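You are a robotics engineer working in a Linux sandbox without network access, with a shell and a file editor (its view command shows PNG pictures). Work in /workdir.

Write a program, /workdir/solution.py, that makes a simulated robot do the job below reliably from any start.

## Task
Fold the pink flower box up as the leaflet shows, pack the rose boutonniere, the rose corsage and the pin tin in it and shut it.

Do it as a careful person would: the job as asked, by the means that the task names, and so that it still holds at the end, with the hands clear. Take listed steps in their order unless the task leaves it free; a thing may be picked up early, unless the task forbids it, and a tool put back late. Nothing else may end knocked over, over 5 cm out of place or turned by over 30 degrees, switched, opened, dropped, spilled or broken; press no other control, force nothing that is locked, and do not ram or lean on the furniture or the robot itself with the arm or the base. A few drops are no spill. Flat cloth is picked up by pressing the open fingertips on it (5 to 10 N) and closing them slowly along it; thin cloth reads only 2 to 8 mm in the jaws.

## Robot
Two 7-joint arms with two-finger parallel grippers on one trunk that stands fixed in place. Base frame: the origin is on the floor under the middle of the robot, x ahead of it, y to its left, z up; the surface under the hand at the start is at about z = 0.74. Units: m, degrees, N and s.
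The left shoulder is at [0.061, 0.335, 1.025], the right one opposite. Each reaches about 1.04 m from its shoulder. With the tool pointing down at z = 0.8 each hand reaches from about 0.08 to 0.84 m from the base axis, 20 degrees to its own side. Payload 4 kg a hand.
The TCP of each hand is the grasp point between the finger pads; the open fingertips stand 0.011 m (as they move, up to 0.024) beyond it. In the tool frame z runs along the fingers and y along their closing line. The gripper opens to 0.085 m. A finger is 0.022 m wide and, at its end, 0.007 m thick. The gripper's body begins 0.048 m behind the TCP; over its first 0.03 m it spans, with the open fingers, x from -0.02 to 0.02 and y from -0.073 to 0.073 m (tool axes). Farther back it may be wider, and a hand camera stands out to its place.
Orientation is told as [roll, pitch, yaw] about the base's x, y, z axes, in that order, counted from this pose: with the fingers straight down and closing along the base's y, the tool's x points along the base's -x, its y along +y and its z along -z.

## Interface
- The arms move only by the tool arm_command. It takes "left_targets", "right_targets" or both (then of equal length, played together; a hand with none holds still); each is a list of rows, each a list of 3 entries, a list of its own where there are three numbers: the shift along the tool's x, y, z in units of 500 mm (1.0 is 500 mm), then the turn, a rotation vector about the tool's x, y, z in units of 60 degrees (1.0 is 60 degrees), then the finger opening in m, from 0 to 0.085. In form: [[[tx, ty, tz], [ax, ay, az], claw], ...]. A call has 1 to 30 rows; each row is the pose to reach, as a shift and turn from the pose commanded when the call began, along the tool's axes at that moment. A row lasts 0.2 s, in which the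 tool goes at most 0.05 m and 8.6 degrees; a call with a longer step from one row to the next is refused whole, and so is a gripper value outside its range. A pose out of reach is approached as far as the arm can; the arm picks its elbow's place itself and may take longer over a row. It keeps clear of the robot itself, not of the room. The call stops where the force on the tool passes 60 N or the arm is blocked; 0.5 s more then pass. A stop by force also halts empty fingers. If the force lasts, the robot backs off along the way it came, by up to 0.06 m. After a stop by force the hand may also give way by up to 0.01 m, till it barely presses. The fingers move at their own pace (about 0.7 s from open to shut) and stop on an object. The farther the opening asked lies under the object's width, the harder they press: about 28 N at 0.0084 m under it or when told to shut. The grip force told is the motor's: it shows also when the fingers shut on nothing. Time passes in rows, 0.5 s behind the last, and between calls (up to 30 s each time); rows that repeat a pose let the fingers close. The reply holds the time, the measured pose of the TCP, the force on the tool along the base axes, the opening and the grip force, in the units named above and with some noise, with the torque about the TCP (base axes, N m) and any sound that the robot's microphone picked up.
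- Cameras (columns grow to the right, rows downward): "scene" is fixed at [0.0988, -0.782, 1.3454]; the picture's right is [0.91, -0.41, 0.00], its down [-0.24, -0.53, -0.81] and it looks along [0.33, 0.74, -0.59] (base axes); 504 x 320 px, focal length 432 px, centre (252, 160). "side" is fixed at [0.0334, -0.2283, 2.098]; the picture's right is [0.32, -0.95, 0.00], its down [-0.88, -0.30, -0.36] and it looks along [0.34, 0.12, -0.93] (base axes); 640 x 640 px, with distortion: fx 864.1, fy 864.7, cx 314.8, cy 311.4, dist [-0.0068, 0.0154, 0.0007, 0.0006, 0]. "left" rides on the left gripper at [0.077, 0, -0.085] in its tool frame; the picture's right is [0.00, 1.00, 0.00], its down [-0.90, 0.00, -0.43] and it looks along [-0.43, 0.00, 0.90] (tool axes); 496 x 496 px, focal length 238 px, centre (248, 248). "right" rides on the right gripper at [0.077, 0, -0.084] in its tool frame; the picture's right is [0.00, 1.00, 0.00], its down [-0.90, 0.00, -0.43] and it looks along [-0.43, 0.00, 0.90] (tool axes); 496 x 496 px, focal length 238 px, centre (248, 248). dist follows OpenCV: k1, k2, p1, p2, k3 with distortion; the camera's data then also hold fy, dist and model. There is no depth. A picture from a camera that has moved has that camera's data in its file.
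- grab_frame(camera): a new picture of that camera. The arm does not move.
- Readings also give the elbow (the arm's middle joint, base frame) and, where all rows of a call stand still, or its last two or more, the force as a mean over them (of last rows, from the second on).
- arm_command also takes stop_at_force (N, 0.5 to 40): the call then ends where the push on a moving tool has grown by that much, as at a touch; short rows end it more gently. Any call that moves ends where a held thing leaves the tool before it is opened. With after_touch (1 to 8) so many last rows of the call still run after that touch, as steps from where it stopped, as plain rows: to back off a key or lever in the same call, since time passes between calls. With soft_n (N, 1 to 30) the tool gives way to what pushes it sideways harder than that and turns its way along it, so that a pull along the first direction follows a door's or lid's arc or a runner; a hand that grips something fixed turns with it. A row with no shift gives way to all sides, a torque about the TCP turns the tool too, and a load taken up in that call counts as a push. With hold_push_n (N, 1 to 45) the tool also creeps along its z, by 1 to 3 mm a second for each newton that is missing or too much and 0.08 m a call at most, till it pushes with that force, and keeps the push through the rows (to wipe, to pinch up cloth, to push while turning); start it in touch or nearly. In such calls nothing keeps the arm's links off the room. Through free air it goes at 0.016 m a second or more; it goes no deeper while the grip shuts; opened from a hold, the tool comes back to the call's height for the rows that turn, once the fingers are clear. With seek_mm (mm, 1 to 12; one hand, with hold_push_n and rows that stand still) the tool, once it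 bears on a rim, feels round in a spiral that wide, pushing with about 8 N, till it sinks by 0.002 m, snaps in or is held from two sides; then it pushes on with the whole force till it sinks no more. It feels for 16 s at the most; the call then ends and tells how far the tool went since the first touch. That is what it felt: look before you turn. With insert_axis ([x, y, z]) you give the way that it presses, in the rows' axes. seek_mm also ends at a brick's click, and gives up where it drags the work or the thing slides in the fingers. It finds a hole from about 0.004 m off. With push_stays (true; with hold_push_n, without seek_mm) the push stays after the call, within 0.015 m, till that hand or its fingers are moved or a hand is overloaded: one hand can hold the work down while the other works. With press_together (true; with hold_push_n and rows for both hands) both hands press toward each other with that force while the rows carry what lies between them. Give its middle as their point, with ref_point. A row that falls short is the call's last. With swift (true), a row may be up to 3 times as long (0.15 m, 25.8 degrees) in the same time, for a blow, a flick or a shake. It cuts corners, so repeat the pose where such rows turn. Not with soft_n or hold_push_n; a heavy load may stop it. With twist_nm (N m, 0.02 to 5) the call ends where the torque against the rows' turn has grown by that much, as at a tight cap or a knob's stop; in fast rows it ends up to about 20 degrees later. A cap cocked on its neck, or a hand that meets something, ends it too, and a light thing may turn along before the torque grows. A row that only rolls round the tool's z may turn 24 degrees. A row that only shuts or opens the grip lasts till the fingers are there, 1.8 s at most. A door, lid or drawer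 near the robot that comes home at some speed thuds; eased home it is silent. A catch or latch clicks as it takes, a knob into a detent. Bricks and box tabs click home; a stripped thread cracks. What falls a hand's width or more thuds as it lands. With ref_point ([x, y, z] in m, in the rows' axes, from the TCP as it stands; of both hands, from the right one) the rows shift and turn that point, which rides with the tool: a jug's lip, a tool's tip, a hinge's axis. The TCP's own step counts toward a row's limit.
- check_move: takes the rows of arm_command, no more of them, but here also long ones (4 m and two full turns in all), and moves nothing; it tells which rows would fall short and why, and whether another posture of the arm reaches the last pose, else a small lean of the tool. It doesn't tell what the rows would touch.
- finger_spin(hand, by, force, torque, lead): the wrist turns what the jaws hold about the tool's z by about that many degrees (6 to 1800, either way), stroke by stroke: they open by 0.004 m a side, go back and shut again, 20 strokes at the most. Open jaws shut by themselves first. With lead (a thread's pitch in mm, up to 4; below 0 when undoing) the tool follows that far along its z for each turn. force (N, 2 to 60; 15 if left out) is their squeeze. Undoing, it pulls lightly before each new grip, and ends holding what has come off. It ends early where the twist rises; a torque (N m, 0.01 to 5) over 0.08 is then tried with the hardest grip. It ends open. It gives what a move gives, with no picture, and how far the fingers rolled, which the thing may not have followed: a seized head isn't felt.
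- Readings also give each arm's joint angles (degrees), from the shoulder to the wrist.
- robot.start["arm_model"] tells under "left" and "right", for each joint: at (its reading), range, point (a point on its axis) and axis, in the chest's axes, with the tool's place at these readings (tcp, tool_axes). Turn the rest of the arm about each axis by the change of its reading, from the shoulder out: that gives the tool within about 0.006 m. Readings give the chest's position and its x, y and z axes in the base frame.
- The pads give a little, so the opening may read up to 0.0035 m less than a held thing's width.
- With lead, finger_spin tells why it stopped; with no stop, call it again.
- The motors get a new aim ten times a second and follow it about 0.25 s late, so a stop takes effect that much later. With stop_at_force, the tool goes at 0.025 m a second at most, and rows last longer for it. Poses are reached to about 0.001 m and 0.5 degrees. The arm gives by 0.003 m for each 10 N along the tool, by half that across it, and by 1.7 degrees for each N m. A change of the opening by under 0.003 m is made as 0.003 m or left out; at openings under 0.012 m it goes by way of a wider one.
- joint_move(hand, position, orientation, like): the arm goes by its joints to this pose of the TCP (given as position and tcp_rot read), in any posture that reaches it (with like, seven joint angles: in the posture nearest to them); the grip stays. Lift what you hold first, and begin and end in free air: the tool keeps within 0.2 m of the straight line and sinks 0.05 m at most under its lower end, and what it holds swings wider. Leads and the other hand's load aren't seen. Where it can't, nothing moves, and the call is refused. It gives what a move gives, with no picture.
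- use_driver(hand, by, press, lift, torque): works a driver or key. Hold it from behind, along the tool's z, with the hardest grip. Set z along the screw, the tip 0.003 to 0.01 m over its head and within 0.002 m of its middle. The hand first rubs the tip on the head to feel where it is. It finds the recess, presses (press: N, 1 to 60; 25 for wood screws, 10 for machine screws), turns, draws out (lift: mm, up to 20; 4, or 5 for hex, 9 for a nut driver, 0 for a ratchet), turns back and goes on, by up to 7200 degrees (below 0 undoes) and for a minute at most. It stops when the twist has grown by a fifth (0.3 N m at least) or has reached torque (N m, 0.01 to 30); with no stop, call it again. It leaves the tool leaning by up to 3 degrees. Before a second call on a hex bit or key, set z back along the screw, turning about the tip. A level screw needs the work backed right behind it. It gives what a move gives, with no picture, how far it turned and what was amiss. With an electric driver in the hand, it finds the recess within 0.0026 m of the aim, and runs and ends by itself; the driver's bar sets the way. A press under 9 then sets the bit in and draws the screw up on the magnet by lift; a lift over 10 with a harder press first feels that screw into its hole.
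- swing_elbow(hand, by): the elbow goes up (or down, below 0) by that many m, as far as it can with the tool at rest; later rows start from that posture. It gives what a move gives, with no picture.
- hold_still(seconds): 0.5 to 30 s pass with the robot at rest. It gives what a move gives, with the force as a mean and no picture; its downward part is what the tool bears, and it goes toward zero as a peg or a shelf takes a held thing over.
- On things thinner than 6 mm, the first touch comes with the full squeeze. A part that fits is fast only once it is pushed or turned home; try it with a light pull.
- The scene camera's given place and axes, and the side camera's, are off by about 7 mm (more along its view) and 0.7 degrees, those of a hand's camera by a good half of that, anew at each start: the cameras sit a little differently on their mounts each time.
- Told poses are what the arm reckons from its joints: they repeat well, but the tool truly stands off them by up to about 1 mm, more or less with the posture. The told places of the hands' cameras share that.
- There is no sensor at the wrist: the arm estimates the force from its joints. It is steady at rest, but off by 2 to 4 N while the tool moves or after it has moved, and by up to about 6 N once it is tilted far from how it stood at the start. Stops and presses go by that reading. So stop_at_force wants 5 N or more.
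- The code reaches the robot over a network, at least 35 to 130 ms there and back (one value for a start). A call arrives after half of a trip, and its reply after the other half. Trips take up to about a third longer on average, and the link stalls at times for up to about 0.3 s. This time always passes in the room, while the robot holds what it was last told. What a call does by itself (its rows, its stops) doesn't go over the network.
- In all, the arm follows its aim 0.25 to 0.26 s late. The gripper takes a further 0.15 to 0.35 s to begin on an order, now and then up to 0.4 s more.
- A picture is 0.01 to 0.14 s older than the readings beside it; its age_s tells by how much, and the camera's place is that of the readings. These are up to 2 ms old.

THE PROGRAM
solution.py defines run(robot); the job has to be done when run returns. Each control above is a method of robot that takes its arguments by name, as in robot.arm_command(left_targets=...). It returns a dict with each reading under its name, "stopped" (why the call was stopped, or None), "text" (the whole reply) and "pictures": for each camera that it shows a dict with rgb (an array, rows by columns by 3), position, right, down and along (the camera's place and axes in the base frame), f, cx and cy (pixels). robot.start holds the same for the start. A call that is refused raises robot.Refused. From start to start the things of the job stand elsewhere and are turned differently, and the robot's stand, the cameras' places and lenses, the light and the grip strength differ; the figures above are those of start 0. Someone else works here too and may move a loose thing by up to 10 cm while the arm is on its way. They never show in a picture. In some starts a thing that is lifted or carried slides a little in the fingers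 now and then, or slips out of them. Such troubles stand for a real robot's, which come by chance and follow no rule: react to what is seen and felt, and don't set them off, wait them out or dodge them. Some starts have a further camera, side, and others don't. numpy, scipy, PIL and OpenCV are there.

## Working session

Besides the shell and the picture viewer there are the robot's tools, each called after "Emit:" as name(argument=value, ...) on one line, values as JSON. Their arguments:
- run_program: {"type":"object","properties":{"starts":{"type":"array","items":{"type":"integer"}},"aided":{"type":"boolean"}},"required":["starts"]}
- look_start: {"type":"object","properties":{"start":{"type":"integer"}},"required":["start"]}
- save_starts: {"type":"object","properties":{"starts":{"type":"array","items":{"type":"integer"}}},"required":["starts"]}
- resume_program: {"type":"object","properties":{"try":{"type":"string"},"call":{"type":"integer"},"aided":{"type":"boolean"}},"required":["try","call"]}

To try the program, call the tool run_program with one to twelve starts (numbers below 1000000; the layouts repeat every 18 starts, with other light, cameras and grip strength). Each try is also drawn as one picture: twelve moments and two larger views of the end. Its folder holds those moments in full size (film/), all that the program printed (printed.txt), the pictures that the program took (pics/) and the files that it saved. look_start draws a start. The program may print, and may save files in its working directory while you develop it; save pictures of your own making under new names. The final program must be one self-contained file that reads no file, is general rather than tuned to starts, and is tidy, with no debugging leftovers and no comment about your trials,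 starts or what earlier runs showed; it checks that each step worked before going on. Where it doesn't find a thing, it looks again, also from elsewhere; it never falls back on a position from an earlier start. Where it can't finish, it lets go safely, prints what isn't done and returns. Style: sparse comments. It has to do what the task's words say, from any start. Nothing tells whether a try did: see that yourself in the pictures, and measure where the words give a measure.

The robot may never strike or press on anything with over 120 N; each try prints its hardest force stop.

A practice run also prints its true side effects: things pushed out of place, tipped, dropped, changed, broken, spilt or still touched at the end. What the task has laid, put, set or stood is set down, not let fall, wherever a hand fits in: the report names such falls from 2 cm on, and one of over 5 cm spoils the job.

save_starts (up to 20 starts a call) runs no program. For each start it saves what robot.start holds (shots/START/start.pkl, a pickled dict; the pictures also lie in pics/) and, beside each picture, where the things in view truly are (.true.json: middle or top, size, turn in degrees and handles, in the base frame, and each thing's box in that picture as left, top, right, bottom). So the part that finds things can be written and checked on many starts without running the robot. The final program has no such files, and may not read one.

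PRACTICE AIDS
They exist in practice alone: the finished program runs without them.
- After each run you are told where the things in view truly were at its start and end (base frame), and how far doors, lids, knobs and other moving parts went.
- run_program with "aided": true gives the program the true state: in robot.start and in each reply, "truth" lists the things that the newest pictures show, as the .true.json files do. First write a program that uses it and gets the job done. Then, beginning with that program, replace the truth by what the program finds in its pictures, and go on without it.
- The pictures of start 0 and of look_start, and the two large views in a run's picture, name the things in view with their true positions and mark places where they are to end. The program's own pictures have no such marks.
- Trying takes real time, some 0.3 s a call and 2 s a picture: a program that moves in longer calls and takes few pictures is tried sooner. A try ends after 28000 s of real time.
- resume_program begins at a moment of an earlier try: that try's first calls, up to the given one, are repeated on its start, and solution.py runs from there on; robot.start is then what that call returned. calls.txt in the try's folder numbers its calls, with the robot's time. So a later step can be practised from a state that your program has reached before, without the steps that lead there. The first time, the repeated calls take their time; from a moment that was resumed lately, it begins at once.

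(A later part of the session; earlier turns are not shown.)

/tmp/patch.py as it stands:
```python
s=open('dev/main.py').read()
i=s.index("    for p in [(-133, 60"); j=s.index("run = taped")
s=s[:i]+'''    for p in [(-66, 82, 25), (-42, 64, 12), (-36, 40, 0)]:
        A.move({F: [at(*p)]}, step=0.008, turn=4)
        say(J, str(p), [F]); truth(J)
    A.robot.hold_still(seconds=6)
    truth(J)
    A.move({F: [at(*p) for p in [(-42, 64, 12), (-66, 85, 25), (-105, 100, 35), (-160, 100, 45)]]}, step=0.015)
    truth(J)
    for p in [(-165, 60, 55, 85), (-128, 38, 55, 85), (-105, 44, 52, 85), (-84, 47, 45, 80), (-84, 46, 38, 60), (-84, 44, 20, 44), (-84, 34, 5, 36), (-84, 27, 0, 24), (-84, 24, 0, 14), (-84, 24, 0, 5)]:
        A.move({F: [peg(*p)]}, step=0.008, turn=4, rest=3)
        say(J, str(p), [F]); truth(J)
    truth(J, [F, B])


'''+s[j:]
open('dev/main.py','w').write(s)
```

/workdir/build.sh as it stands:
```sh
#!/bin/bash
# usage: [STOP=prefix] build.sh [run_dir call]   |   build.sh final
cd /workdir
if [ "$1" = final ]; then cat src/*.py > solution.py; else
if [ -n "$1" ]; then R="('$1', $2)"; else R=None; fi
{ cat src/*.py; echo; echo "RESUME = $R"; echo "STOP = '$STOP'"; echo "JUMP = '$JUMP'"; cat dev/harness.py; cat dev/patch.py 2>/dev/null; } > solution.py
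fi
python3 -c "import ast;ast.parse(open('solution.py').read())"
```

View /tmp/b.png

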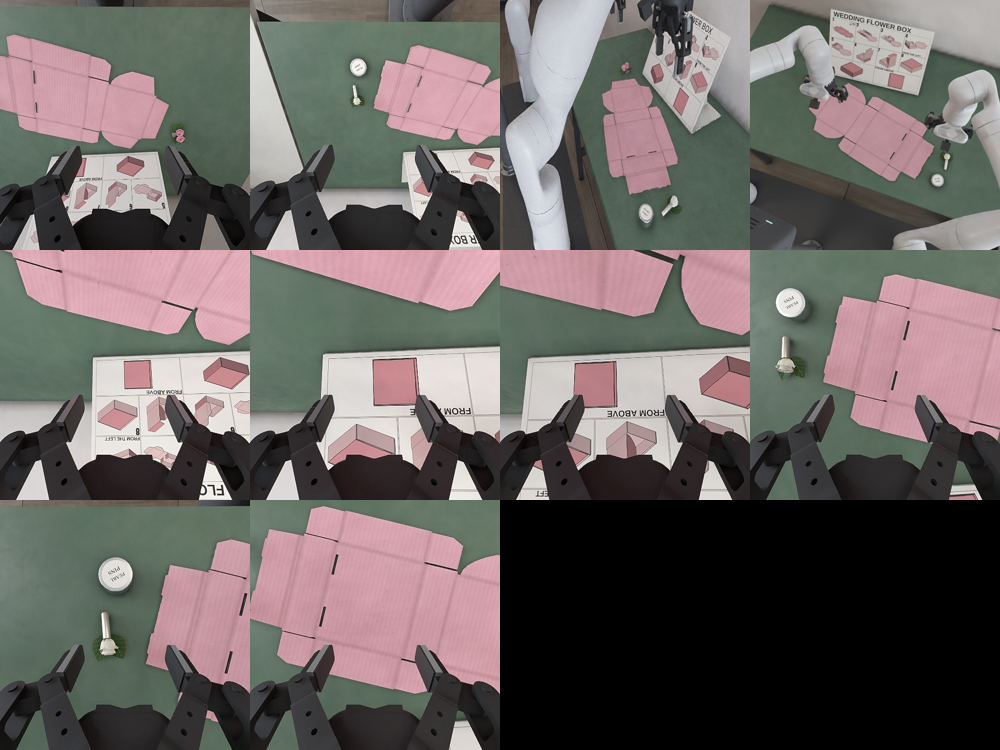

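```bash
cd /workdir && ls && ls dev src && ./build.sh final && wc solution.py && grep -n "open(\|truth\|harness\|pickle\|imwrite\|savez\|\.save(" solution.py; grep -n "#" solution.py | head -80
```

```text
build.sh
dev
old
pics
runs
shots
solution.py
src
start0
dev:
base.py
bout.py
c.sh
calls.py
cors.py
data.py
exp.py
geo.py
grips.py
gt.py
harness.py
jj.py
kin.py
l.sh
lim.py
lim2.py
lp.py
main.py
main_front.py
main_full.py
maps.py
masks.py
mock.py
off.py
ov.py
patch_drop.py
patch_slip.py
peers.py
rect.py
show.py
slips.py
t1.py
t10.py
t11.py
t12.py
t13.py
t14.py
t15.py
t16.py
t17.py
t2.py
t3.py
t4.py
t5.py
t6.py
t7.py
t8.py
t9.py
tp.py
two.py

src:
10_core.py
20_see.py
25_plan.py
30_bench.py
40_fold.py
 1307  8119 64537 solution.py
18:FOLDED, STRETCHED = 0.268, 0.715  # the usable distances from shoulder to wrist
19:WRIST = 0.31  # from wrist to TCP
21:# The blank's measures and the fingertip's thickness, in mm.
28:# How a thing looks from above: pink or pale, at which height, its area and its spread, and the least area of leaves round it.
30:# An item's looks (as it is laid out, and tumbled), how the jaws take it (turn: from across it) and its row in the tray; in mm.
31:# Jaws asked to shut more than a millimetre under a flower's width may crush it, so they feel their way in.
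39:STANDING = 56  # a boutonniere that looks shorter stands on its head
249:                # A stop slackens both hands, so the one that presses the card down has to be aimed anew.
372:        if table.sum() > 2000:  # takes the colour cast out
596:# Where fingers go down beside the blank: X, Y and the room that they need.
599:# The nearest and farthest places that the hand from the front and the hand from the lid have to reach.
635:# Places high over the table to look from: x, y to either side of the box, and the tilt outward.
776:            self.nudge(hand, (-2 * by - 4, 0, 0))  # the fingertips slip by half their way
804:            if abs(A.joints(hand)[2]) > 35:  # the upper arm winds up where it stands upright
815:        if angles.get("tipped") and "flap" in angles:  # with both its ends free to turn, nothing would place the box lengthwise
1231:        if self.tip(hand)[0] > 120:  # round the leaflet
```

```bash
cd /workdir && cat src/10_core.py src/40_fold.py | head -700
```

```text
"""Folds the pink mailer box as its leaflet shows, packs the flowers and the pin tin, and shuts it."""
import math
import re
from collections import namedtuple
from contextlib import suppress
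from functools import partial

import cv2
import numpy as np
from scipy.optimize import least_squares
from scipy.spatial.transform import Rotation as Rot

HANDS = ("left", "right")
DOWN = np.diag([-1.0, 1.0, -1.0])
AHEAD, ALONG, UP = np.eye(3)
OPEN = 0.085
TABLE = 0.74
FOLDED, STRETCHED = 0.268, 0.715  # the usable distances from shoulder to wrist
WRIST = 0.31  # from wrist to TCP

# The blank's measures and the fingertip's thickness, in mm.
CARD = 3.0
HALF_X, HALF_Y = 86.5, 81.6
WALL, WING, FLAP = 58.4, 51.0, 49.0
EAR_Y, LID_Y, FLAP_Y, WING_X = 78.3, 139.8, 292.7, 82.1
FINGER = 7.0

# How a thing looks from above: pink or pale, at which height, its area and its spread, and the least area of leaves round it.
Look = namedtuple("Look", "pink height area spread leaves")
# An item's looks (as it is laid out, and tumbled), how the jaws take it (turn: from across it) and its row in the tray; in mm.
# Jaws asked to shut more than a millimetre under a flower's width may crush it, so they feel their way in.
Item = namedtuple("Item", "name looks round from_tail turn width approach closings grip_at row")
ITEMS = (Item("rose boutonniere", (Look(False, 9, (600, 1900), (3.5, 9.8), 0), Look(False, 9, (250, 900), (3, 9.8), 0)),
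              False, 20, 0, 11.5, 36, np.r_[16:12:-0.6, 11.8:8:-0.3], 1, 2),
         Item("rose corsage", (Look(True, 20, (800, 2500), (5, 12), 0), Look(False, 26, (900, 2200), (8, 13), 200)),
              False, 0, 94, 50.6, 72, np.r_[53:51:-0.6, 50.9:46:-0.3], 10.5, -38),
         Item("pin tin", (Look(False, 12, (1500, 3600), (11, 15), 0),),
              True, 0, 90, 50, 72, (44,), 5, 48))
STANDING = 56  # a boutonniere that looks shorter stands on its head


class Trouble(Exception):
    pass


class OutOfReach(Trouble):
    pass


def sin(deg):
    return math.sin(math.radians(deg))


def cos(deg):
    return math.cos(math.radians(deg))


def wrap(deg):
    return (deg + 180) % 360 - 180


def bearing(v):
    return math.degrees(math.atan2(v[1], v[0]))


def unit(v):
    v = np.asarray(v, float)
    return v / np.linalg.norm(v)


def rot(axis, deg):
    return Rot.from_rotvec(unit(axis) * math.radians(deg)).as_matrix()


def from_rpy(rpy):
    return Rot.from_euler("xyz", rpy, degrees=True).as_matrix() @ DOWN


def to_rpy(R):
    return Rot.from_matrix(R @ DOWN).as_euler("xyz", degrees=True)


def aim(along, camera):
    """Tool axes with the fingers pointing along one direction and the camera standing out toward another."""
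    z = unit(along)
    x = unit(camera - z * (z @ camera))
    return np.column_stack([x, np.cross(z, x), z])


def tip_length(gap):
    """How far the fingertips stand beyond the TCP."""
    return math.sqrt(0.05715 ** 2 - (gap / 2 - 0.0052) ** 2) - 0.0328


def clearance(p, R, gap, points):
    """How far a gripper that is open by so many mm, and its camera, keep from these points, in mm."""
    x, y, z = ((points - p) @ R * 1000).T
    h = tip_length(gap / 1000) * 1000 - z
    wide = np.interp(h, (0, 30, 45, 58, 88), np.maximum(gap / 2 + np.array([FINGER, 14, 32, 35, 33]), (0, 0, 0, 0, 62)))
    thick = np.interp(h, (0, 40, 45, 75, 85), (11, 13, 20, 20, 45))
    return min(np.max([abs(y) - wide, abs(x) - thick, -h], 0).min(), np.max([abs(y) - 25, abs(x - 70) - 30, 80 - h], 0).min())


def other(hand):
    return HANDS[hand == "left"]


class Chain:
    """An arm's kinematics, from the model that the robot tells."""

    def __init__(self, start, hand):
        model = start["arm_model"][hand]
        C, c = np.array(start["chest axes"]).T, np.array(start["chest position"])
        self.at = np.array(model["at"], float)
        self.limit = np.array(model["range"], float)
        self.point = np.array(model["point"]) @ C.T + c
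        self.axis = np.array([unit(C @ a) for a in model["axis"]])
        self.tcp = C @ np.array(model["tcp"]) + c
        self.R = from_rpy(start[hand + "_tcp_rot"])
        self.side = 1 if hand == "left" else -1
        self.shoulder = self.point[1]

    def forward(self, q):
        turns = Rot.from_rotvec(self.axis * np.radians(q - self.at)[:, None]).as_matrix()
        R, t = np.eye(3), np.zeros(3)
        points, axes = np.empty((7, 3)), np.empty((7, 3))
        for i in range(7):
            points[i], axes[i] = R @ self.point[i] + t, R @ self.axis[i]
            t = t + R @ (self.point[i] - turns[i] @ self.point[i])
            R = R @ turns[i]
        return R @ self.tcp + t, R @ self.R, points, axes

    def solve(self, p, R, seed, swivel=0.0):
        q = np.array(seed, float)
        for _ in range(60):
            fp, fR, points, axes = self.forward(q)
            e = np.r_[p - fp, 0.3 * Rot.from_matrix(R @ fR.T).as_rotvec()]
            J = np.vstack([np.cross(axes, fp - points).T, 0.3 * axes.T])
            inverse = J.T @ np.linalg.inv(J @ J.T + 1e-4 * np.eye(6))
            d = inverse @ e + (np.eye(7) - inverse @ J)[:, 2] * math.radians(swivel - q[2]) * 0.5
            if np.linalg.norm(e) < 3e-4 and np.abs(d).max() < 3e-3:
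                break
            q += np.degrees(d * min(1, 0.5 / np.abs(d).max()))
        return q, float(np.linalg.norm(e))

    def wrist(self, p, R):
        return p - WRIST * R[:, 2] - self.shoulder

    def strain(self, p, R):
        """How far a pose lies beyond the arm's reach, or (below 0) too near its shoulder."""
        extent = np.linalg.norm(self.wrist(p, R))
        return extent - np.clip(extent, FOLDED, STRETCHED)

    def roll(self, p, R):
        """How far the camera is turned from pointing away from the shoulder; the last joint ends near 180."""
        return wrap(bearing(R[:, 0]) - bearing(self.wrist(p, R)))

    def within(self, p, R):
        """The nearest place at the same height that is in reach."""
        for _ in range(3):
            p = p - self.strain(p, R) * unit(self.wrist(p, R) * (1, 1, 0))
        return p

    def posture(self, p, R):
        """Elbow-up joint angles for a pose, or None."""
        for swivel in (0, -25, 25):
            for roll in (90, -90):
                q, e = self.solve(p, R, [-self.side * bearing(self.wrist(p, R)), 25, swivel, 85, 0, 70, roll], swivel)
                q = wrap(q)
                if e < 2e-3 and np.all(q > self.limit[:, 0] + 3) and np.all(q < self.limit[:, 1] - 3):
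                    return q
        return None


class Arms:
    """Moves both hands through poses (position, axes, opening) given in the base frame."""

    def __init__(self, robot):
        self.robot = robot
        self.last = robot.start
        self.chain = {h: Chain(robot.start, h) for h in HANDS}
        self.cmd = {h: self.pose(h) for h in HANDS}
        self.claw = {h: min(OPEN, self.gap(h)) for h in HANDS}
        self.clicks = 0
        self.carrier = None

    def pose(self, hand):
        return np.array(self.last[hand + "_position"], float), from_rpy(self.last[hand + "_tcp_rot"])

    def gap(self, hand):
        return self.last[hand + "_finger_gap"]

    def squeeze(self, hand):
        return np.mean([self.robot.hold_still(seconds=0.5)[hand + "_grasp_force"] for _ in range(4)])

    def carries(self):
        return self.carrier and self.squeeze(self.carrier) > 0.25

    def force(self, hand):
        return np.array(self.last[hand + "_wrist_force"], float)

    def joints(self, hand):
        return np.array(self.last[hand + "_joint angles"], float)

    def twisted(self, hand):
        """Whether the wrist has flipped over or a joint is near its end."""
        q, (low, high) = self.joints(hand), self.chain[hand].limit.T
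        return q[5] < 0 or np.minimum(q - low, high - q).min() < 3

    def _steps(self, hand, way, step, turn):
        (p, R), claw, poses = self.cmd[hand], self.claw[hand], []
        for q, S, c in way:
            spin = Rot.from_matrix(R.T @ S).as_rotvec()
            n = max(1, math.ceil(max(np.linalg.norm(q - p) / step, math.degrees(np.linalg.norm(spin)) / turn) - 1e-6))
            poses += [(p + (q - p) * k, R @ Rot.from_rotvec(spin * k).as_matrix(), claw + (c - claw) * k)
                      for k in np.arange(1, n + 1) / n]
            p, R, claw = q, S, c
        return poses

    def _rows(self, hand, poses):
        p, R = self.cmd[hand]
        return [[(R.T @ (q - p) / 0.5).tolist(), (Rot.from_matrix(R.T @ S).as_rotvec() / math.radians(60)).tolist(),
                 float(np.clip(c, 0, OPEN))] for q, S, c in poses]

    def move(self, ways, step=0.03, turn=7.0, rest=0, touch=False, **options):
        """Any stop raises Trouble, but for the touch that is asked for and for card that springs from the fingers."""
        paths = {h: self._steps(h, way, step, turn) for h, way in ways.items()}
        n = max(map(len, paths.values())) + rest
        for path in paths.values():
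            path += [path[-1]] * (n - len(path))
        done = 0
        while done < n:
            end = done + (n - done) // math.ceil((n - done) / 30)
            self.last = self.robot.arm_command(**{h + "_targets": self._rows(h, path[done:end]) for h, path in paths.items()}, **options)
            self.clicks += self.last["text"].count("click")
            for h, path in paths.items():
                q, S, self.claw[h] = path[end - 1]
                self.cmd[h] = q, S
            stop = self.last["stopped"]
            if not stop and "out of reach" in self.last["text"]:
                self.cmd.update({h: self.pose(h) for h in paths})
                raise OutOfReach("a place is out of reach")
            if stop:
                aims, self.cmd = self.cmd, {h: self.pose(h) for h in HANDS}
                if touch and "force on the tool changed" in stop:
                    return
                if "held thing" not in stop or self.carrier and not self.carries():
                    raise Trouble(stop)
                # A stop slackens both hands, so the one that presses the card down has to be aimed anew.
                paths = {h: paths.get(h) or [(*aims[h], self.claw[h])] * n for h in HANDS}
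                end = min(done + int(re.search(r"row (\d+)", stop)[1]), n - 1)
            done = end

    def travel(self, hand, p, R):
        """Goes round the shoulder to a pose, rolling the wrist the way that its range allows."""
        chain, ends, tilts = self.chain[hand], [], []
        for q, S in (self.cmd[hand], (p, R)):
            wrist = chain.wrist(q, S)
            ends.append([np.linalg.norm(wrist[:2]), bearing(wrist), q[2], chain.roll(q, S)])
            tilts.append(rot(UP, -bearing(S[:, 0])) @ S)
        change, tilt = np.subtract(ends[1], ends[0]), Rot.from_matrix(tilts[0].T @ tilts[1]).as_rotvec()
        rows = max(np.linalg.norm(p - self.cmd[hand][0]) / 0.035, abs(change[1] + change[3]) / 7, 1)
        way = []
        for k in np.linspace(0, 1, math.ceil(rows) + 1)[1:]:
            radius, side, z, roll = ends[0] + change * k
            S = rot(UP, side + roll) @ tilts[0] @ Rot.from_rotvec(tilt * k).as_matrix()
            x, y, _ = chain.shoulder + radius * np.array([cos(side), sin(side), 0]) + WRIST * S[:, 2]
            way.append((np.array([x, y, z]), S, self.claw[hand]))
        self.move({hand: way}, step=0.045, turn=8.4, rest=1)

    def lift(self, hand, z):
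        p, R = self.cmd[hand]
        self.move({hand: [(self.chain[hand].within(np.array([p[0], p[1], z]), R), R, self.claw[hand])]})

    def shift(self, hand, by, step=0.03, rest=0):
        p, R = self.cmd[hand]
        self.move({hand: [(p + by, R, self.claw[hand])]}, step, rest=rest)

    def grip(self, hand, gap):
        self.claw[hand] = gap
        self.move({hand: [(*self.cmd[hand], gap)]}, rest=5)

    def swing(self, hand, p, R):
        """Goes to a pose in free air by the joints, into an elbow-up posture."""
        like = self.chain[hand].posture(p, R)
        if like is None:
            raise OutOfReach("a place is out of reach")
        self.last = self.robot.joint_move(hand=hand, position=p.tolist(), orientation=to_rpy(R).tolist(), like=like.tolist())
        self.cmd[hand] = self.pose(hand) if self.last["stopped"] else (p, R)


class Frame:
    """The box's axes, in mm: origin under the middle of its floor, Y toward the lid, X across, away from the robot."""

    def __init__(self, origin, heading):
        self.origin = np.array(origin, float)
        self.heading = wrap(heading)
        Y = np.array([cos(heading), sin(heading), 0.0])
        self.M = np.column_stack([np.cross(Y, UP) * np.sign(Y[1]), Y, UP])

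    def point(self, P):
        return self.origin + np.asarray(P, float) @ self.M.T / 1000

    def local(self, p):
        return (np.asarray(p, float) - self.origin) @ self.M * 1000

    def pose(self, tip, along, camera, gap=0.0):
        R = aim(self.M @ along, self.M @ camera)
        return self.point(tip) - R[:, 2] * tip_length(gap), R, gap

    def toward(self, goal, slide, turn):
        return Frame(self.origin + (goal.origin - self.origin) * slide, self.heading + wrap(goal.heading - self.heading) * turn)


TRIES = 4


class Job(Bench):
    def steps(self):
        steps = [("finding the blank", self.find_blank), ("laying the blank within reach", self.lay_blank)]
        steps += [("folding a side up", partial(self.fold_side, s)) for s in (-1, 1)]
        steps += [("folding an ear in", partial(self.fold_ear, s, e)) for e in (-1, 1) for s in (1, -1)]
        steps += [("raising the front wall", self.raise_front), ("locking the front wall", self.lock_front)]
        steps += [("creasing the back wall", self.tip_tray)]
        steps += [("folding a lid wing", partial(self.fold_wing, s)) for s in (-1, 1)]
        steps += [("folding the lid flap", self.fold_flap), ("standing the box on its floor", self.lower_tray)]
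        steps += [("packing the " + item.name, partial(self.pack, item)) for item in ITEMS]
        return steps + [("shutting the lid", self.shut)]

    def attempt(self, name, step):
        self.coming = None
        for self.tried in range(TRIES):
            try:
                if self.tried:
                    self.withdraw()
                    if any(self.arms.twisted(hand) for hand in HANDS):
                        self.survey(go=self.arms.swing)
                    if self.ground:
                        self.find_box()
                step()
                return True
            except (Trouble, self.arms.robot.Refused) as trouble:
                print("Trouble in %s: %s" % (name, trouble))
        return False

    def find_blank(self):
        """Finds the blank, and from its outline how the hands' cameras sit on their mounts."""
        A = self.arms
        self.box = None
        for hand in HANDS:
            A.lift(hand, HIGH)
        views = self.survey(LOOKOUTS[1], A.swing) + self.find_box()
        x, y, _ = self.box.point((0, 70, 0))
        for hand in HANDS:
            home, side = A.cmd[hand], A.chain[hand].side
< truncated lines 356-425 >
...in(a), low + (width - 0.7 * give) * sin(a), lift_at) for a in range(5, 56, 5)]})
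            A.move({hand: [at(hinge + width - 5, 42, lift_at), at(hinge + width + 14, 30, bend_at, 20)]}, step=0.015)
        A.move({hand: [at(hinge + width + 10, 6, bend_at, 20)]}, step=0.015)
        A.move({hand: [at(hinge + 5 + width * cos(a), max(6, width * sin(a) - 17), bend_at, 20) for a in range(25, 86, 5)]})
        A.move({hand: [bent(a) for a in np.linspace(95, angle, 6)]}, step=0.008, turn=4)
        A.robot.hold_still(seconds=7)
        A.move({hand: [bent((angle + 90) / 2), bent(90), bent(80, 22)]}, step=0.01)

    def fold_side(self, s):
        """Folds a side so far that it stands quite upright afterward; its ears bend outward meanwhile."""
        self.hold(self.back, 5, (-6 * s, 0, 30))
        self.fold_panel(self.front, ("side", s), WALL, 0, -45, 167)
        self.confirm(self.front, {("side", s): 92, ("ear", s, -1): -40, ("ear", s, 1): -40}, {("side", s): 30})

    def fold_ear(self, s, e):
        A, hand = self.arms, self.front if e < 0 else self.back
        self.hold(other(hand), -5 * e, (0, 0, 18))

        def at(a, r, face, out=0.0):
            x = HALF_X + 3 - r * sin(a) + (1.5 + out) * cos(a) + FINGER * face
            y = EAR_Y + r * cos(a) + (1.5 + out) * sin(a) + 11 * cos(20)
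            return self.finger(hand, np.array([s * x, e * y, 27]), 20)

        way = [at(a, 40, 1) for a in range(0, 91, 10)] + [at(a, r, -1) for a, r in zip(np.linspace(100, 145, 6), np.linspace(30, 47, 6))]
        A.move({hand: [self.finger(hand, np.array([s * 143, e * 96, z]), 20) for z in (120, 27)]})
        A.move({hand: way}, step=0.008)
        A.robot.hold_still(seconds=6)
        A.move({hand: [at(125, 49, -1), at(105, 50, -1), at(85, 50, -1, 12)]}, step=0.012)
        self.confirm(hand, {("ear", s, e): 83}, {("ear", s, e): -30})

    def raise_front(self):
        """Creases the front wall and its two inner panels by sweeping them over the box's floor."""
        A, F, at = self.arms, self.front, self.lengthwise
        self.hold(self.back, 35, (0, 4, 25))
        self.angles = {"front": 0, "inner": 0, **self.angles}
        self.land(F, lambda z: at(-207, z))
        if self.push_edge(F, ALONG, 10, 13):
            real, cmd = self.tip(F), self.tip(F, True)
            reach = -HALF_Y - cmd[1] - FINGER
            A.move({F: [at(-HALF_Y - (reach - a / 4) * cos(a), min(cmd[2], real[2]) + reach * sin(a)) for a in (3, 6, 10, 15, 20, 24, 28)]}, rest=10)
            A.move({F: [at(-198, 36), at(-214, 25), at(-211, 2)]}, step=0.01, rest=2)
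            self.tare(F)
            self.push_edge(F, ALONG, 6, 20)
            A.move({F: [at(-192, 20), at(-174, 43)]}, step=0.008, rest=10)
            A.move({F: [at(-216, 30, 10)]}, step=0.01)
        A.move({F: [at(-216, 4, 10)]}, step=0.01, rest=1)
        for point in (-203, 4, 10), (-194, 20, 18), (-178, 41, 25), (-154, 61, 25), (-126, 78, 28), (-97, 86, 35), (-68, 82, 25), (-49, 63, 10):
            A.move({F: [at(*point)]}, step=0.008, turn=4)
        A.robot.hold_still(seconds=5)
        A.move({F: [at(-68, 85, 25), at(-105, 100, 35), at(-160, 100, 45)]}, step=0.015)
        self.confirm(F, {"front": 42, "top": 46, "inner": 15}, {"front": 10, "top": 10, "inner": 0})

    def lock_front(self):
        """Rolls the inner wall down over the ears with the open jaws and pinches its tabs into their slots."""
        A, F = self.arms, self.front
        self.hold(self.back, 35, (0, 4, 25))
        A.clicks = 0
        A.move({F: [self.lengthwise(-160, 180, 20), self.lengthwise(-170, 130, 45)]})
        try:
            for way in ([(-170, 50, 60, 40)], [(-150, 42, 60, 40), (-84, 45, 60, 40)], [(-84, 40, 48, 40), (-84, 36, 37, 40), (-84, 32, 28, 40), (-84, 27, 17, 40)],
                        [(-84, 20, 8, 36)], [(-84, 12, 0, 30)], [(-84, 10, 0, 21)], [(-84, 11, 0, 12)], [(-84, 12, 0, 0)]):
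                A.move({F: [self.astride(*point) for point in way]}, step=0.008, turn=4, rest=3)
            for lean in (4, 8):
                if A.gap(F) > 0.012:
                    A.move({F: [self.astride(-87, 13, lean, 0), self.astride(-84, 12, 0, 0)]}, step=0.002, turn=2, rest=3)
            A.move({F: [self.astride(-84, 12, 0, 12), self.astride(-88, 12, 0, 30)]}, step=0.008, rest=3)
        except Trouble:
            A.grip(F, 0.06)
            raise
        self.rise(F, 90)
        A.grip(F, 0)
        A.move({F: [self.finger(F, (0, -78, z)) for z in (90, 66)]}, rest=2)
        self.tare(F)
        self.nudge(F, (0, 0, -6))
        for newtons in (12, 22):
            if A.clicks < 2:
                self.bear(F, (0, 0, newtons))
        if A.clicks < 2 and not (self.force(F)[2] > 15 and self.tip(F)[2] < 63):
            raise Trouble("the tabs haven't gone home")
        square = dict.fromkeys(["front", ("side", -1), ("side", 1), ("ear", -1, -1), ("ear", 1, -1)], 90)
        self.confirm(F, {**square, "top": 80, "inner": 100}, {"front": 45, "top": 46, "inner": 35})

    def tip_tray(self):
        """Creases the back wall by tipping the tray over onto the lid; it stays tipped, and the lid lies flat."""
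        if self.angles.get("tipped"):
            return
        A, F = self.arms, self.front
        self.coming = {"back": 38, "tipped": True}
        self.hold(self.back, 255, (0, 4, 28))

        def arc(a, out=0):
            r, z = 2 * HALF_Y - 1.5 + out, 48.5
            return self.lead(F, HALF_Y - r * cos(a) + z * sin(a), 1.5 + r * sin(a) + z * cos(a), max(0, 35 - a / 2))

        A.move({F: [self.lead(F, -95, 90, 35), arc(0, 10)]}, rest=1)
        A.move({F: [arc(0)]}, step=0.004, rest=2)
        A.move({F: [arc(a) for a in np.arange(3, 91, 3)]})
        A.robot.hold_still(seconds=6)
        A.move({F: [arc(a) for a in range(85, 44, -5)] + [arc(42, 25)]})
        self.confirm(F, self.coming, {"back": 12})

    def fold_wing(self, s):
        hand = self.front if s < 0 else self.back
        e = self.end(hand)
        self.hold(other(hand), 232.5 - 22.5 * e, (-6 * s, 0, 30))
        self.fold_panel(hand, ("wing", s), WING, 232.5 - 17.5 * e, 232.5 + 22.5 * e, 156)
        self.confirm(hand, {("wing", s): 90}, {("wing", s): 30})

    def fold_flap(self):
        self.hold(self.front, 210, (0, -6, 30))
        self.fold_panel(self.back, "flap", FLAP, 0, 0, 116)
        self.confirm(self.back, {"flap": 64}, {"flap": 0})

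    def lower_tray(self):
        """Takes the lid up by its flap, so that the tray comes down on its floor again."""
        if not self.angles["tipped"]:
            return
        A, B = self.arms, self.back
        self.coming = {"tipped": False}
        self.hands_off()
        self.locate(self.survey())

        def flap(turn, gap, r=24):
            y, z, a = FLAP_Y - HALF_Y + r * cos(64), r * sin(64), 64 + turn
            return self.box.pose((0, HALF_Y + y * cos(turn) - z * sin(turn), 1.5 + y * sin(turn) + z * cos(turn)), [0, -cos(a), -sin(a)], AHEAD, gap)

        A.travel(B, *flap(0, 0, 130)[:2])
        A.grip(B, 0.03)
        A.move({B: [flap(0, 0.03)]}, step=0.015)
        try:
            A.grip(B, 0)
            A.move({B: [flap(turn, 0) for turn in np.linspace(2.5, 50, 20)]}, rest=1)
        finally:
            A.grip(B, 0.03)
        A.move({B: [flap(50, 0.03, 100)]})
        box, angles, found = self.fit(self.survey(), self.box, {**self.angles, **self.coming})
        if found < 0.6:
            raise Trouble("the tray doesn't stand on its floor")
        self.box, self.angles = box, angles

    def nearest(self, views, item, place):
        """The item's sighting next to a place, or None; after a mishap it may have tumbled."""
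        for look in item.looks if self.tried else item.looks[:1]:
            found = [seen for view in views for seen in spot_items(view, self.box, self.angles, item, look) if seen.spot[0] > self.ground.edge + 0.01]
            if found:
                return min(found, key=lambda seen: np.linalg.norm(seen.spot - place))
        return None

    def find_item(self, item):
        for lookout in LOOKOUTS:
            views = self.survey(lookout)
            self.locate(views)
            seen = self.nearest(views, item, self.box.origin)
            if seen:
                return seen
        raise Trouble("the %s isn't to be seen" % item.name)

    def in_tray(self, spot):
        return np.abs(self.box.local(spot)).max() < HALF_X

    def obstacles(self):
        """Points on the standing parts of the box and on what is packed."""
        points = [FLOOR[::5, ::5][self.packed[::5, ::5] > 0]]
        for corners in slabs(self.angles).values():
            face = corners[len(corners) // 2:]
            rim = np.vstack([np.linspace(a, b, int(np.linalg.norm(b - a) / 8) + 2) for a, b in zip(face, np.roll(face, 1, 0))])
            points += [rim + (face.mean(0) - rim) * k for k in (0, 0.3, 0.6)]
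        points = np.vstack(points)
        return self.box.point(points[points[:, 2] > 10])

    def grasp(self, hand, item, seen):
        """The best pose for gripping an item: in reach, clear of the box, and as upright as may be."""
        chain, points, spot, options = self.arms.chain[hand], self.obstacles(), seen.spot, []
        height = (spot[2] - TABLE) * 1000 - (CARD if self.in_tray(spot) else 0)
        for turn in range(item.turn, 360, 30 if item.round else 180):
            camera = rot(UP, turn) @ (self.box.M[:, 0] if item.round else seen.axis)
            cramped = max(0, 30 - self.ground.room(spot + 0.09 * camera))
            for lean, toward in [(0, 0)] + [(lean, toward) for lean in range(6, 31, 6) for toward in range(0, 360, 45)]:
                R = aim(rot(UP, toward) @ camera * sin(lean) - UP * cos(lean), camera)
                low = max(item.grip_at, 1 + (item.width / 2 + FINGER) * abs(R[2, 1]) + 11 * abs(R[2, 0]))
                p = spot + R[:, 2] * ((height - low) / cos(lean) / 1000 - tip_length(item.width / 1000))
                faults = 3 * max(0, 5 - clearance(p, R, item.approach, points)) + 5000 * abs(chain.strain(p, R)) + cramped / 2
                roll = abs(chain.roll(p, R))
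                options.append((faults + roll / 30 + max(0, roll - 150) + lean / 3 + 40 * abs(R[2, 1]), p, R))
        return min(options, key=lambda option: option[0])[1:]

    def close_on(self, hand, item):
        for gap in item.closings:
            self.arms.grip(hand, gap / 1000)
            if self.arms.squeeze(hand) > 1.1:
                return True
            self.arms.grip(hand, (gap + 4) / 1000)
        return False

    def look_into_tray(self, hand, item):
        R = aim(-UP, self.arms.cmd[hand][1][:, 0])
        self.arms.travel(hand, self.arms.chain[hand].within(self.box.origin - 0.06 * R[:, 0] + 0.15 * UP, R), R)
        return newly_covered(self.look(hand), self.box, item, self.packed)

    def come_near(self, item):
        """Brings a hand over an item, which after a mishap may lie in the tray; gives the hand and what it sees."""
        A = self.arms
        marks = self.look_into_tray(self.front, item) if self.tried else None
        if marks is not None:
            return self.front, sighting(item, self.box.point(FLOOR[marks > 0]))
        seen = self.find_item(item)
        hand = HANDS[int(seen.spot[1] < 0)]
        p, R = self.grasp(hand, item, seen)
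        A.travel(hand, A.chain[hand].within(p - 0.22 * R[:, 2], R), R)
        for _ in range(5):
            A.travel(hand, A.chain[hand].within(p - 0.11 * R[:, 2] - 0.03 * R[:, 0], R), R)
            aimed, seen = (p, R), self.nearest([self.look(hand)], item, seen.spot)
            if not seen:
                break
            p, R = self.grasp(hand, item, seen)
            if np.linalg.norm(p - aimed[0]) < 0.015 and R[:, 0] @ aimed[1][:, 0] > cos(35) or item.from_tail and seen.length < STANDING:
                return hand, seen
        raise Trouble("the %s isn't where it was" % item.name)

    def lay_down(self, hand, spot):
        """Tips a flower that stands on its head over: toward the tray's middle or, on the table, away from the near edge."""
        A, foot = self.arms, np.array([spot[0], spot[1], TABLE])
        way = unit(self.box.origin - foot + 0.005 * AHEAD) if self.in_tray(spot) else AHEAD
        R = min((aim(-UP, np.cross(way, UP) * s) for s in (-1, 1)), key=lambda R: abs(A.chain[hand].roll(foot, R)))
        A.travel(hand, foot - 0.02 * way + 0.13 * UP, R)
        A.move({hand: [(foot + d * way + 0.059 * UP, R, 0) for d in (-0.02, 0.015)]}, touch=True, stop_at_force=6)
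        self.rise(hand, 150)

    def pick(self, item):
        A = self.arms
        hand, seen = self.come_near(item)
        if item.from_tail and seen.length < STANDING:
            self.lay_down(hand, seen.spot)
            hand, seen = self.come_near(item)
        p, R = self.grasp(hand, item, seen)
        A.claw[hand] = item.approach / 1000
        A.travel(hand, A.chain[hand].within(p - 0.11 * R[:, 2], R), R)
        A.move({hand: [(A.chain[hand].within(p - 0.07 * R[:, 2], R), R, A.claw[hand])]})
        for near in A.chain[hand].within(p - 0.035 * R[:, 2], R), p:
            A.move({hand: [(near, R, A.claw[hand])]}, rest=1, stop_at_force=9)
            if self.look(hand).bare(seen.cover) > 0.4:
                raise Trouble("the %s has been moved" % item.name)
        if not self.close_on(hand, item):
            A.grip(hand, item.approach / 1000)
            raise Trouble("the %s isn't rightly in the jaws" % item.name)
        A.carrier, self.tilted = hand, np.linalg.norm(R[2, :2])

    def pack(self, item):
        A = self.arms
        if not A.carries():
            A.carrier = None
            marks = self.look_into_tray(self.front, item) if self.tried == TRIES - 1 else None
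            if marks is not None:
                print("The %s stays in the tray as it fell." % item.name)
                self.packed |= marks
                return self.rise(self.front, 215)
            self.pick(item)
        hand, chain = A.carrier, A.chain[A.carrier]
        x, y, _ = FLOOR[self.packed > 0].T
        row = min([item.row] + [each.row for each in ITEMS], key=lambda row: np.sum((abs(x) < 30) & (abs(y - row) < 15)) // 300)

        def over(z):
            poses = [self.box.pose((0, row, z), -UP, rot(UP, item.turn + turn) @ AHEAD, item.width / 1000)[:2] for turn in (0, 180)]
            return (*min(poses, key=lambda pose: abs(chain.roll(*pose))), A.claw[hand])

        height, low = 90 if self.tip(hand)[1] < 70 else 215, CARD + item.grip_at + 1.5 + 30 * self.tilted
        self.rise(hand, 40)
        self.rise(hand, height)
        if self.tip(hand)[0] > 120:  # round the leaflet
            self.nudge(hand, (120 - self.tip(hand)[0], 0, 0), step=0.03)
        A.travel(hand, *over(height)[:2])
        A.move({hand: [over(90)]}, rest=1)
        self.locate([self.look(other(hand))])
        A.move({hand: [over(80), over(60)]})
        A.move({hand: [over(low)]}, rest=1, touch=True, stop_at_force=7)
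        if not A.carries():
```

Emit:
run_program(starts=[281,282,283,284,285,287,288,290,292,293,294,297])

```text
start 281: the program ran to its end; ended at 995 s after 585 calls; force stops 0; side effects: none; picture: runs/091_start281/film.png
truly, at the start (base frame, m): pink flower box middle [0.562, -0.049, 0.741], turned 9.0 degrees; rose boutonniere middle [0.561, -0.289, 0.753], turned -17.0 degrees; pink flower box inside top [0.562, -0.047, 0.743], turned 9.0 degrees; rose corsage middle [0.566, 0.363, 0.755], turned 153.0 degrees; pin tin middle [0.578, -0.419, 0.75], turned 82.0 degrees; pink flower box lid middle [0.53, 0.165, 0.741], turned to 0.0 degrees (shut 90.0, open 0.0); pink flower box back wall middle [0.546, 0.06, 0.741], turned to -0.0 degrees (shut 90.0, open 0.0); pink flower box left lid wing middle [0.426, 0.152, 0.741], turned to 0.0 degrees (shut 90.0, open 0.0); pink flower box right lid wing middle [0.632, 0.184, 0.741], turned to 0.0 degrees (shut 90.0, open 0.0); pink flower box left back ear middle [0.432, 0.04, 0.741], turned to 0.0 degrees (shut 90.0, open 0.0); pink flower box lid flap middle [0.514, 0.264, 0.741], turned to 0.0 degrees (shut 90.0, open 0.0); pink flower box right back ear middle [0.66, 0.075, 0.741], turned to 0.0 degrees (shut 90.0, open 0.0); pink flower box inner wall middle [0.589, -0.222, 0.741], turned to -0.0 degrees (shut 90.0, open 0.0); pink flower box wall top middle [0.584, -0.191, 0.741], turned to -0.0 degrees (shut 90.0, open 0.0); pink flower box left front ear middle [0.464, -0.173, 0.741], turned to -0.0 degrees (shut 90.0, open 0.0); pink flower box left side middle [0.448, -0.067, 0.741], turned to -0.0 degrees (shut 90.0, open 0.0)
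truly, at the end (base frame, m): pink flower box middle [0.459, -0.05, 0.741], turned -1.0 degrees; rose boutonniere middle [0.475, -0.05, 0.756], turned -2.0 degrees; pink flower box inside top [0.459, -0.048, 0.743], turned -1.0 degrees; rose corsage middle [0.457, -0.089, 0.758], turned 2.0 degrees; pin tin middle [0.458, 0.001, 0.753], turned -157.0 degrees; pink flower box wall top middle [0.457, -0.129, 0.8], turned to 81.7 degrees (shut 90.0, open 0.0); pink flower box front wall middle [0.457, -0.132, 0.771], turned to 89.6 degrees (shut 90.0, open 0.0); pink flower box left front ear middle [0.4, -0.127, 0.771], turned to 89.6 degrees (shut 90.0, open 0.0); pink flower box lid flap middle [0.457, -0.12, 0.776], turned to 88.0 degrees (shut 90.0, open 0.0); pink flower box back wall middle [0.461, 0.033, 0.771], turned to 87.8 degrees (shut 90.0, open 0.0); pink flower box left back ear middle [0.404, 0.03, 0.771], turned to 89.5 degrees (shut 90.0, open 0.0); pink flower box inner wall middle [0.457, -0.125, 0.772], turned to 97.5 degrees (shut 90.0, open 0.0); pink flower box right front ear middle [0.514, -0.13, 0.771], turned to 89.6 degrees (shut 90.0, open 0.0); pink flower box right back ear middle [0.518, 0.027, 0.771], turned to 89.5 degrees (shut 90.0, open 0.0)
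truly, parts that move: pink flower box lid turns from 90 (shut) to 0 (open) degrees: 0 at the start, -0.3 to 91.8 on the way, 91.8 at the end; pink flower box back wall turns from 90 (shut) to 0 (open) degrees: -0 at the start, -0 to 90.4 on the way, 87.8 at the end; pink flower box left lid wing turns from 90 (shut) to 0 (open) degrees: 0 at the start, 0 to 157.3 on the way, 92.6 at the end; pink flower box right lid wing turns from 90 (shut) to 0 (open) degrees: 0 at the start, 0 to 155.8 on the way, 91.6 at the end; pink flower box left back ear turns from 90 (shut) to 0 (open) degrees: 0 at the start, -73.9 to 147.1 on the way, 89.5 at the end; pink flower box lid flap turns from 90 (shut) to 0 (open) degrees: 0 at the start, 0 to 116.9 on the way, 88 at the end; pink flower box right back ear turns from 90 (shut) to 0 (open) degrees: 0 at the start, -68.3 to 142.5 on the way, 89.5 at the end; pink flower box inner wall turns from 90 (shut) to 0 (open) degrees: -0 at the start, -0 to 109 on the way, 97.5 at the end
The box is folded, packed and shut.

start 282: the program ran to its end; ended at 1079 s after 635 calls; force stops 0; side effects: none; picture: runs/091_start282/film.png
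truly, at the start (base frame, m): pink flower box middle [0.418, 0.051, 0.741], turned 161.0 degrees; rose boutonniere middle [0.586, -0.239, 0.753], turned -26.0 degrees; pink flower box inside top [0.417, 0.049, 0.743], turned 161.0 degrees; rose corsage middle [0.457, 0.427, 0.755], turned -67.0 degrees; pin tin middle [0.352, -0.442, 0.75], turned -124.0 degrees; pink flower box left lid wing middle [0.444, -0.191, 0.741], turned to 0.0 degrees (shut 90.0, open 0.0); pink flower box left back ear middle [0.491, -0.089, 0.741], turned to 0.0 degrees (shut 90.0, open 0.0); pink flower box front wall middle [0.454, 0.155, 0.741], turned to -0.0 degrees (shut 90.0, open 0.0); pink flower box wall top middle [0.465, 0.186, 0.741], turned to -0.0 degrees (shut 90.0, open 0.0); pink flower box inner wall middle [0.475, 0.216, 0.741], turned to -0.0 degrees (shut 90.0, open 0.0); pink flower box right front ear middle [0.344, 0.19, 0.741], turned to -0.0 degrees (shut 90.0, open 0.0); pink flower box lid middle [0.346, -0.153, 0.741], turned to 0.0 degrees (shut 90.0, open 0.0); pink flower box back wall middle [0.381, -0.054, 0.741], turned to -0.0 degrees (shut 90.0, open 0.0); pink flower box left front ear middle [0.562, 0.114, 0.741], turned to -0.0 degrees (shut 90.0, open 0.0); pink flower box right side middle [0.308, 0.089, 0.741], turned to -0.0 degrees (shut 90.0, open 0.0); pink flower box left side middle [0.527, 0.013, 0.741], turned to -0.0 degrees (shut 90.0, open 0.0)
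truly, at the end (base frame, m): pink flower box middle [0.423, 0.055, 0.741], turned 177.0 degrees; rose boutonniere middle [0.439, 0.053, 0.756], turned -3.0 degrees; pink flower box inside top [0.423, 0.053, 0.743], turned 177.0 degrees; rose corsage middle [0.423, 0.091, 0.758], turned 174.0 degrees; pin tin middle [0.419, 0.011, 0.753], turned -4.0 degrees; pink flower box wall top middle [0.427, 0.133, 0.8], turned to 81.8 degrees (shut 90.0, open 0.0); pink flower box front wall middle [0.427, 0.136, 0.771], turned to 89.6 degrees (shut 90.0, open 0.0); pink flower box back wall middle [0.418, -0.028, 0.771], turned to 87.8 degrees (shut 90.0, open 0.0); pink flower box lid flap middle [0.426, 0.125, 0.776], turned to 88.0 degrees (shut 90.0, open 0.0); pink flower box inner wall middle [0.427, 0.129, 0.772], turned to 97.4 degrees (shut 90.0, open 0.0); pink flower box right front ear middle [0.37, 0.136, 0.77], turned to 89.6 degrees (shut 90.0, open 0.0); pink flower box left back ear middle [0.476, -0.027, 0.771], turned to 89.5 degrees (shut 90.0, open 0.0); pink flower box left front ear middle [0.484, 0.13, 0.771], turned to 89.6 degrees (shut 90.0, open 0.0); pink flower box right back ear middle [0.361, -0.02, 0.77], turned to 89.5 degrees (shut 90.0, open 0.0); pink flower box lid middle [0.422, 0.048, 0.8], turned to 91.8 degrees (shut 90.0, open 0.0)
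truly, parts that move: pink flower box left lid wing turns from 90 (shut) to 0 (open) degrees: 0 at the start, 0 to 156.2 on the way, 91.9 at the end; pink flower box left back ear turns from 90 (shut) to 0 (open) degrees: 0 at the start, -69.2 to 144.8 on the way, 89.5 at the end; pink flower box front wall turns from 90 (shut) to 0 (open) degrees: -0 at the start, -0.1 to 90.5 on the way, 89.6 at the end; pink flower box wall top turns from 90 (shut) to 0 (open) degrees: -0 at the start, -0 to 98.3 on the way, 81.8 at the end; pink flower box inner wall turns from 90 (shut) to 0 (open) degrees: -0 at the start, -0 to 109.4 on the way, 97.4 at the end; pink flower box right front ear turns from 90 (shut) to 0 (open) degrees: -0 at the start, -74.6 to 143.5 on the way, 89.6 at the end; pink flower box lid turns from 90 (shut) to 0 (open) degrees: 0 at the start, -0.4 to 91.8 on the way, 91.8 at the end; pink flower box back wall turns from 90 (shut) to 0 (open) degrees: -0 at the start, -0 to 90.4 on the way, 87.8 at the end
Trouble in packing the pin tin: the pin tin has been moved
The box is folded, packed and shut.

start 283: the program ran to its end; ended at 1027 s after 591 calls; force stops 0; side effects: none; picture: runs/091_start283/film.png
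truly, at the start (base frame, m): pink flower box middle [0.437, -0.072, 0.741], turned 8.0 degrees; rose boutonniere middle [0.556, -0.389, 0.753], turned -29.0 degrees; pink flower box inside top [0.436, -0.071, 0.743], turned 8.0 degrees; rose corsage middle [0.459, 0.351, 0.755], turned -93.0 degrees; pin tin middle [0.297, -0.38, 0.75], turned 111.0 degrees; pink flower box inner wall middle [0.461, -0.246, 0.741], turned to -0.0 degrees (shut 90.0, open 0.0); pink flower box lid middle [0.406, 0.142, 0.741], turned to 0.0 degrees (shut 90.0, open 0.0); pink flower box wall top middle [0.457, -0.214, 0.741], turned to -0.0 degrees (shut 90.0, open 0.0); pink flower box back wall middle [0.421, 0.037, 0.741], turned to -0.0 degrees (shut 90.0, open 0.0); pink flower box right lid wing middle [0.509, 0.16, 0.741], turned to 0.0 degrees (shut 90.0, open 0.0); pink flower box right back ear middle [0.536, 0.05, 0.741], turned to 0.0 degrees (shut 90.0, open 0.0); pink flower box front wall middle [0.452, -0.182, 0.741], turned to -0.0 degrees (shut 90.0, open 0.0); pink flower box lid flap middle [0.392, 0.242, 0.741], turned to 0.0 degrees (shut 90.0, open 0.0); pink flower box left lid wing middle [0.302, 0.131, 0.741], turned to 0.0 degrees (shut 90.0, open 0.0); pink flower box left front ear middle [0.337, -0.195, 0.741], turned to -0.0 degrees (shut 90.0, open 0.0); pink flower box left back ear middle [0.307, 0.018, 0.741], turned to 0.0 degrees (shut 90.0, open 0.0)
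truly, at the end (base frame, m): pink flower box middle [0.428, -0.068, 0.741], turned 7.0 degrees; rose boutonniere middle [0.444, -0.065, 0.756], turned 7.0 degrees; pink flower box inside top [0.428, -0.066, 0.743], turned 7.0 degrees; rose corsage middle [0.432, -0.106, 0.758], turned -171.0 degrees; pin tin middle [0.423, -0.017, 0.753], turned -129.0 degrees; pink flower box wall top middle [0.437, -0.146, 0.8], turned to 81.1 degrees (shut 90.0, open 0.0); pink flower box left front ear middle [0.38, -0.152, 0.771], turned to 89.6 degrees (shut 90.0, open 0.0); pink flower box front wall middle [0.437, -0.149, 0.771], turned to 89.6 degrees (shut 90.0, open 0.0); pink flower box back wall middle [0.418, 0.015, 0.771], turned to 87.8 degrees (shut 90.0, open 0.0); pink flower box lid flap middle [0.436, -0.137, 0.776], turned to 88.0 degrees (shut 90.0, open 0.0); pink flower box right back ear middle [0.476, 0.017, 0.771], turned to 89.5 degrees (shut 90.0, open 0.0); pink flower box inner wall middle [0.437, -0.142, 0.772], turned to 98.1 degrees (shut 90.0, open 0.0); pink flower box left back ear middle [0.362, 0.004, 0.771], turned to 89.5 degrees (shut 90.0, open 0.0); pink flower box right front ear middle [0.494, -0.139, 0.771], turned to 89.6 degrees (shut 90.0, open 0.0); pink flower box lid middle [0.427, -0.06, 0.8], turned to 91.7 degrees (shut 90.0, open 0.0)
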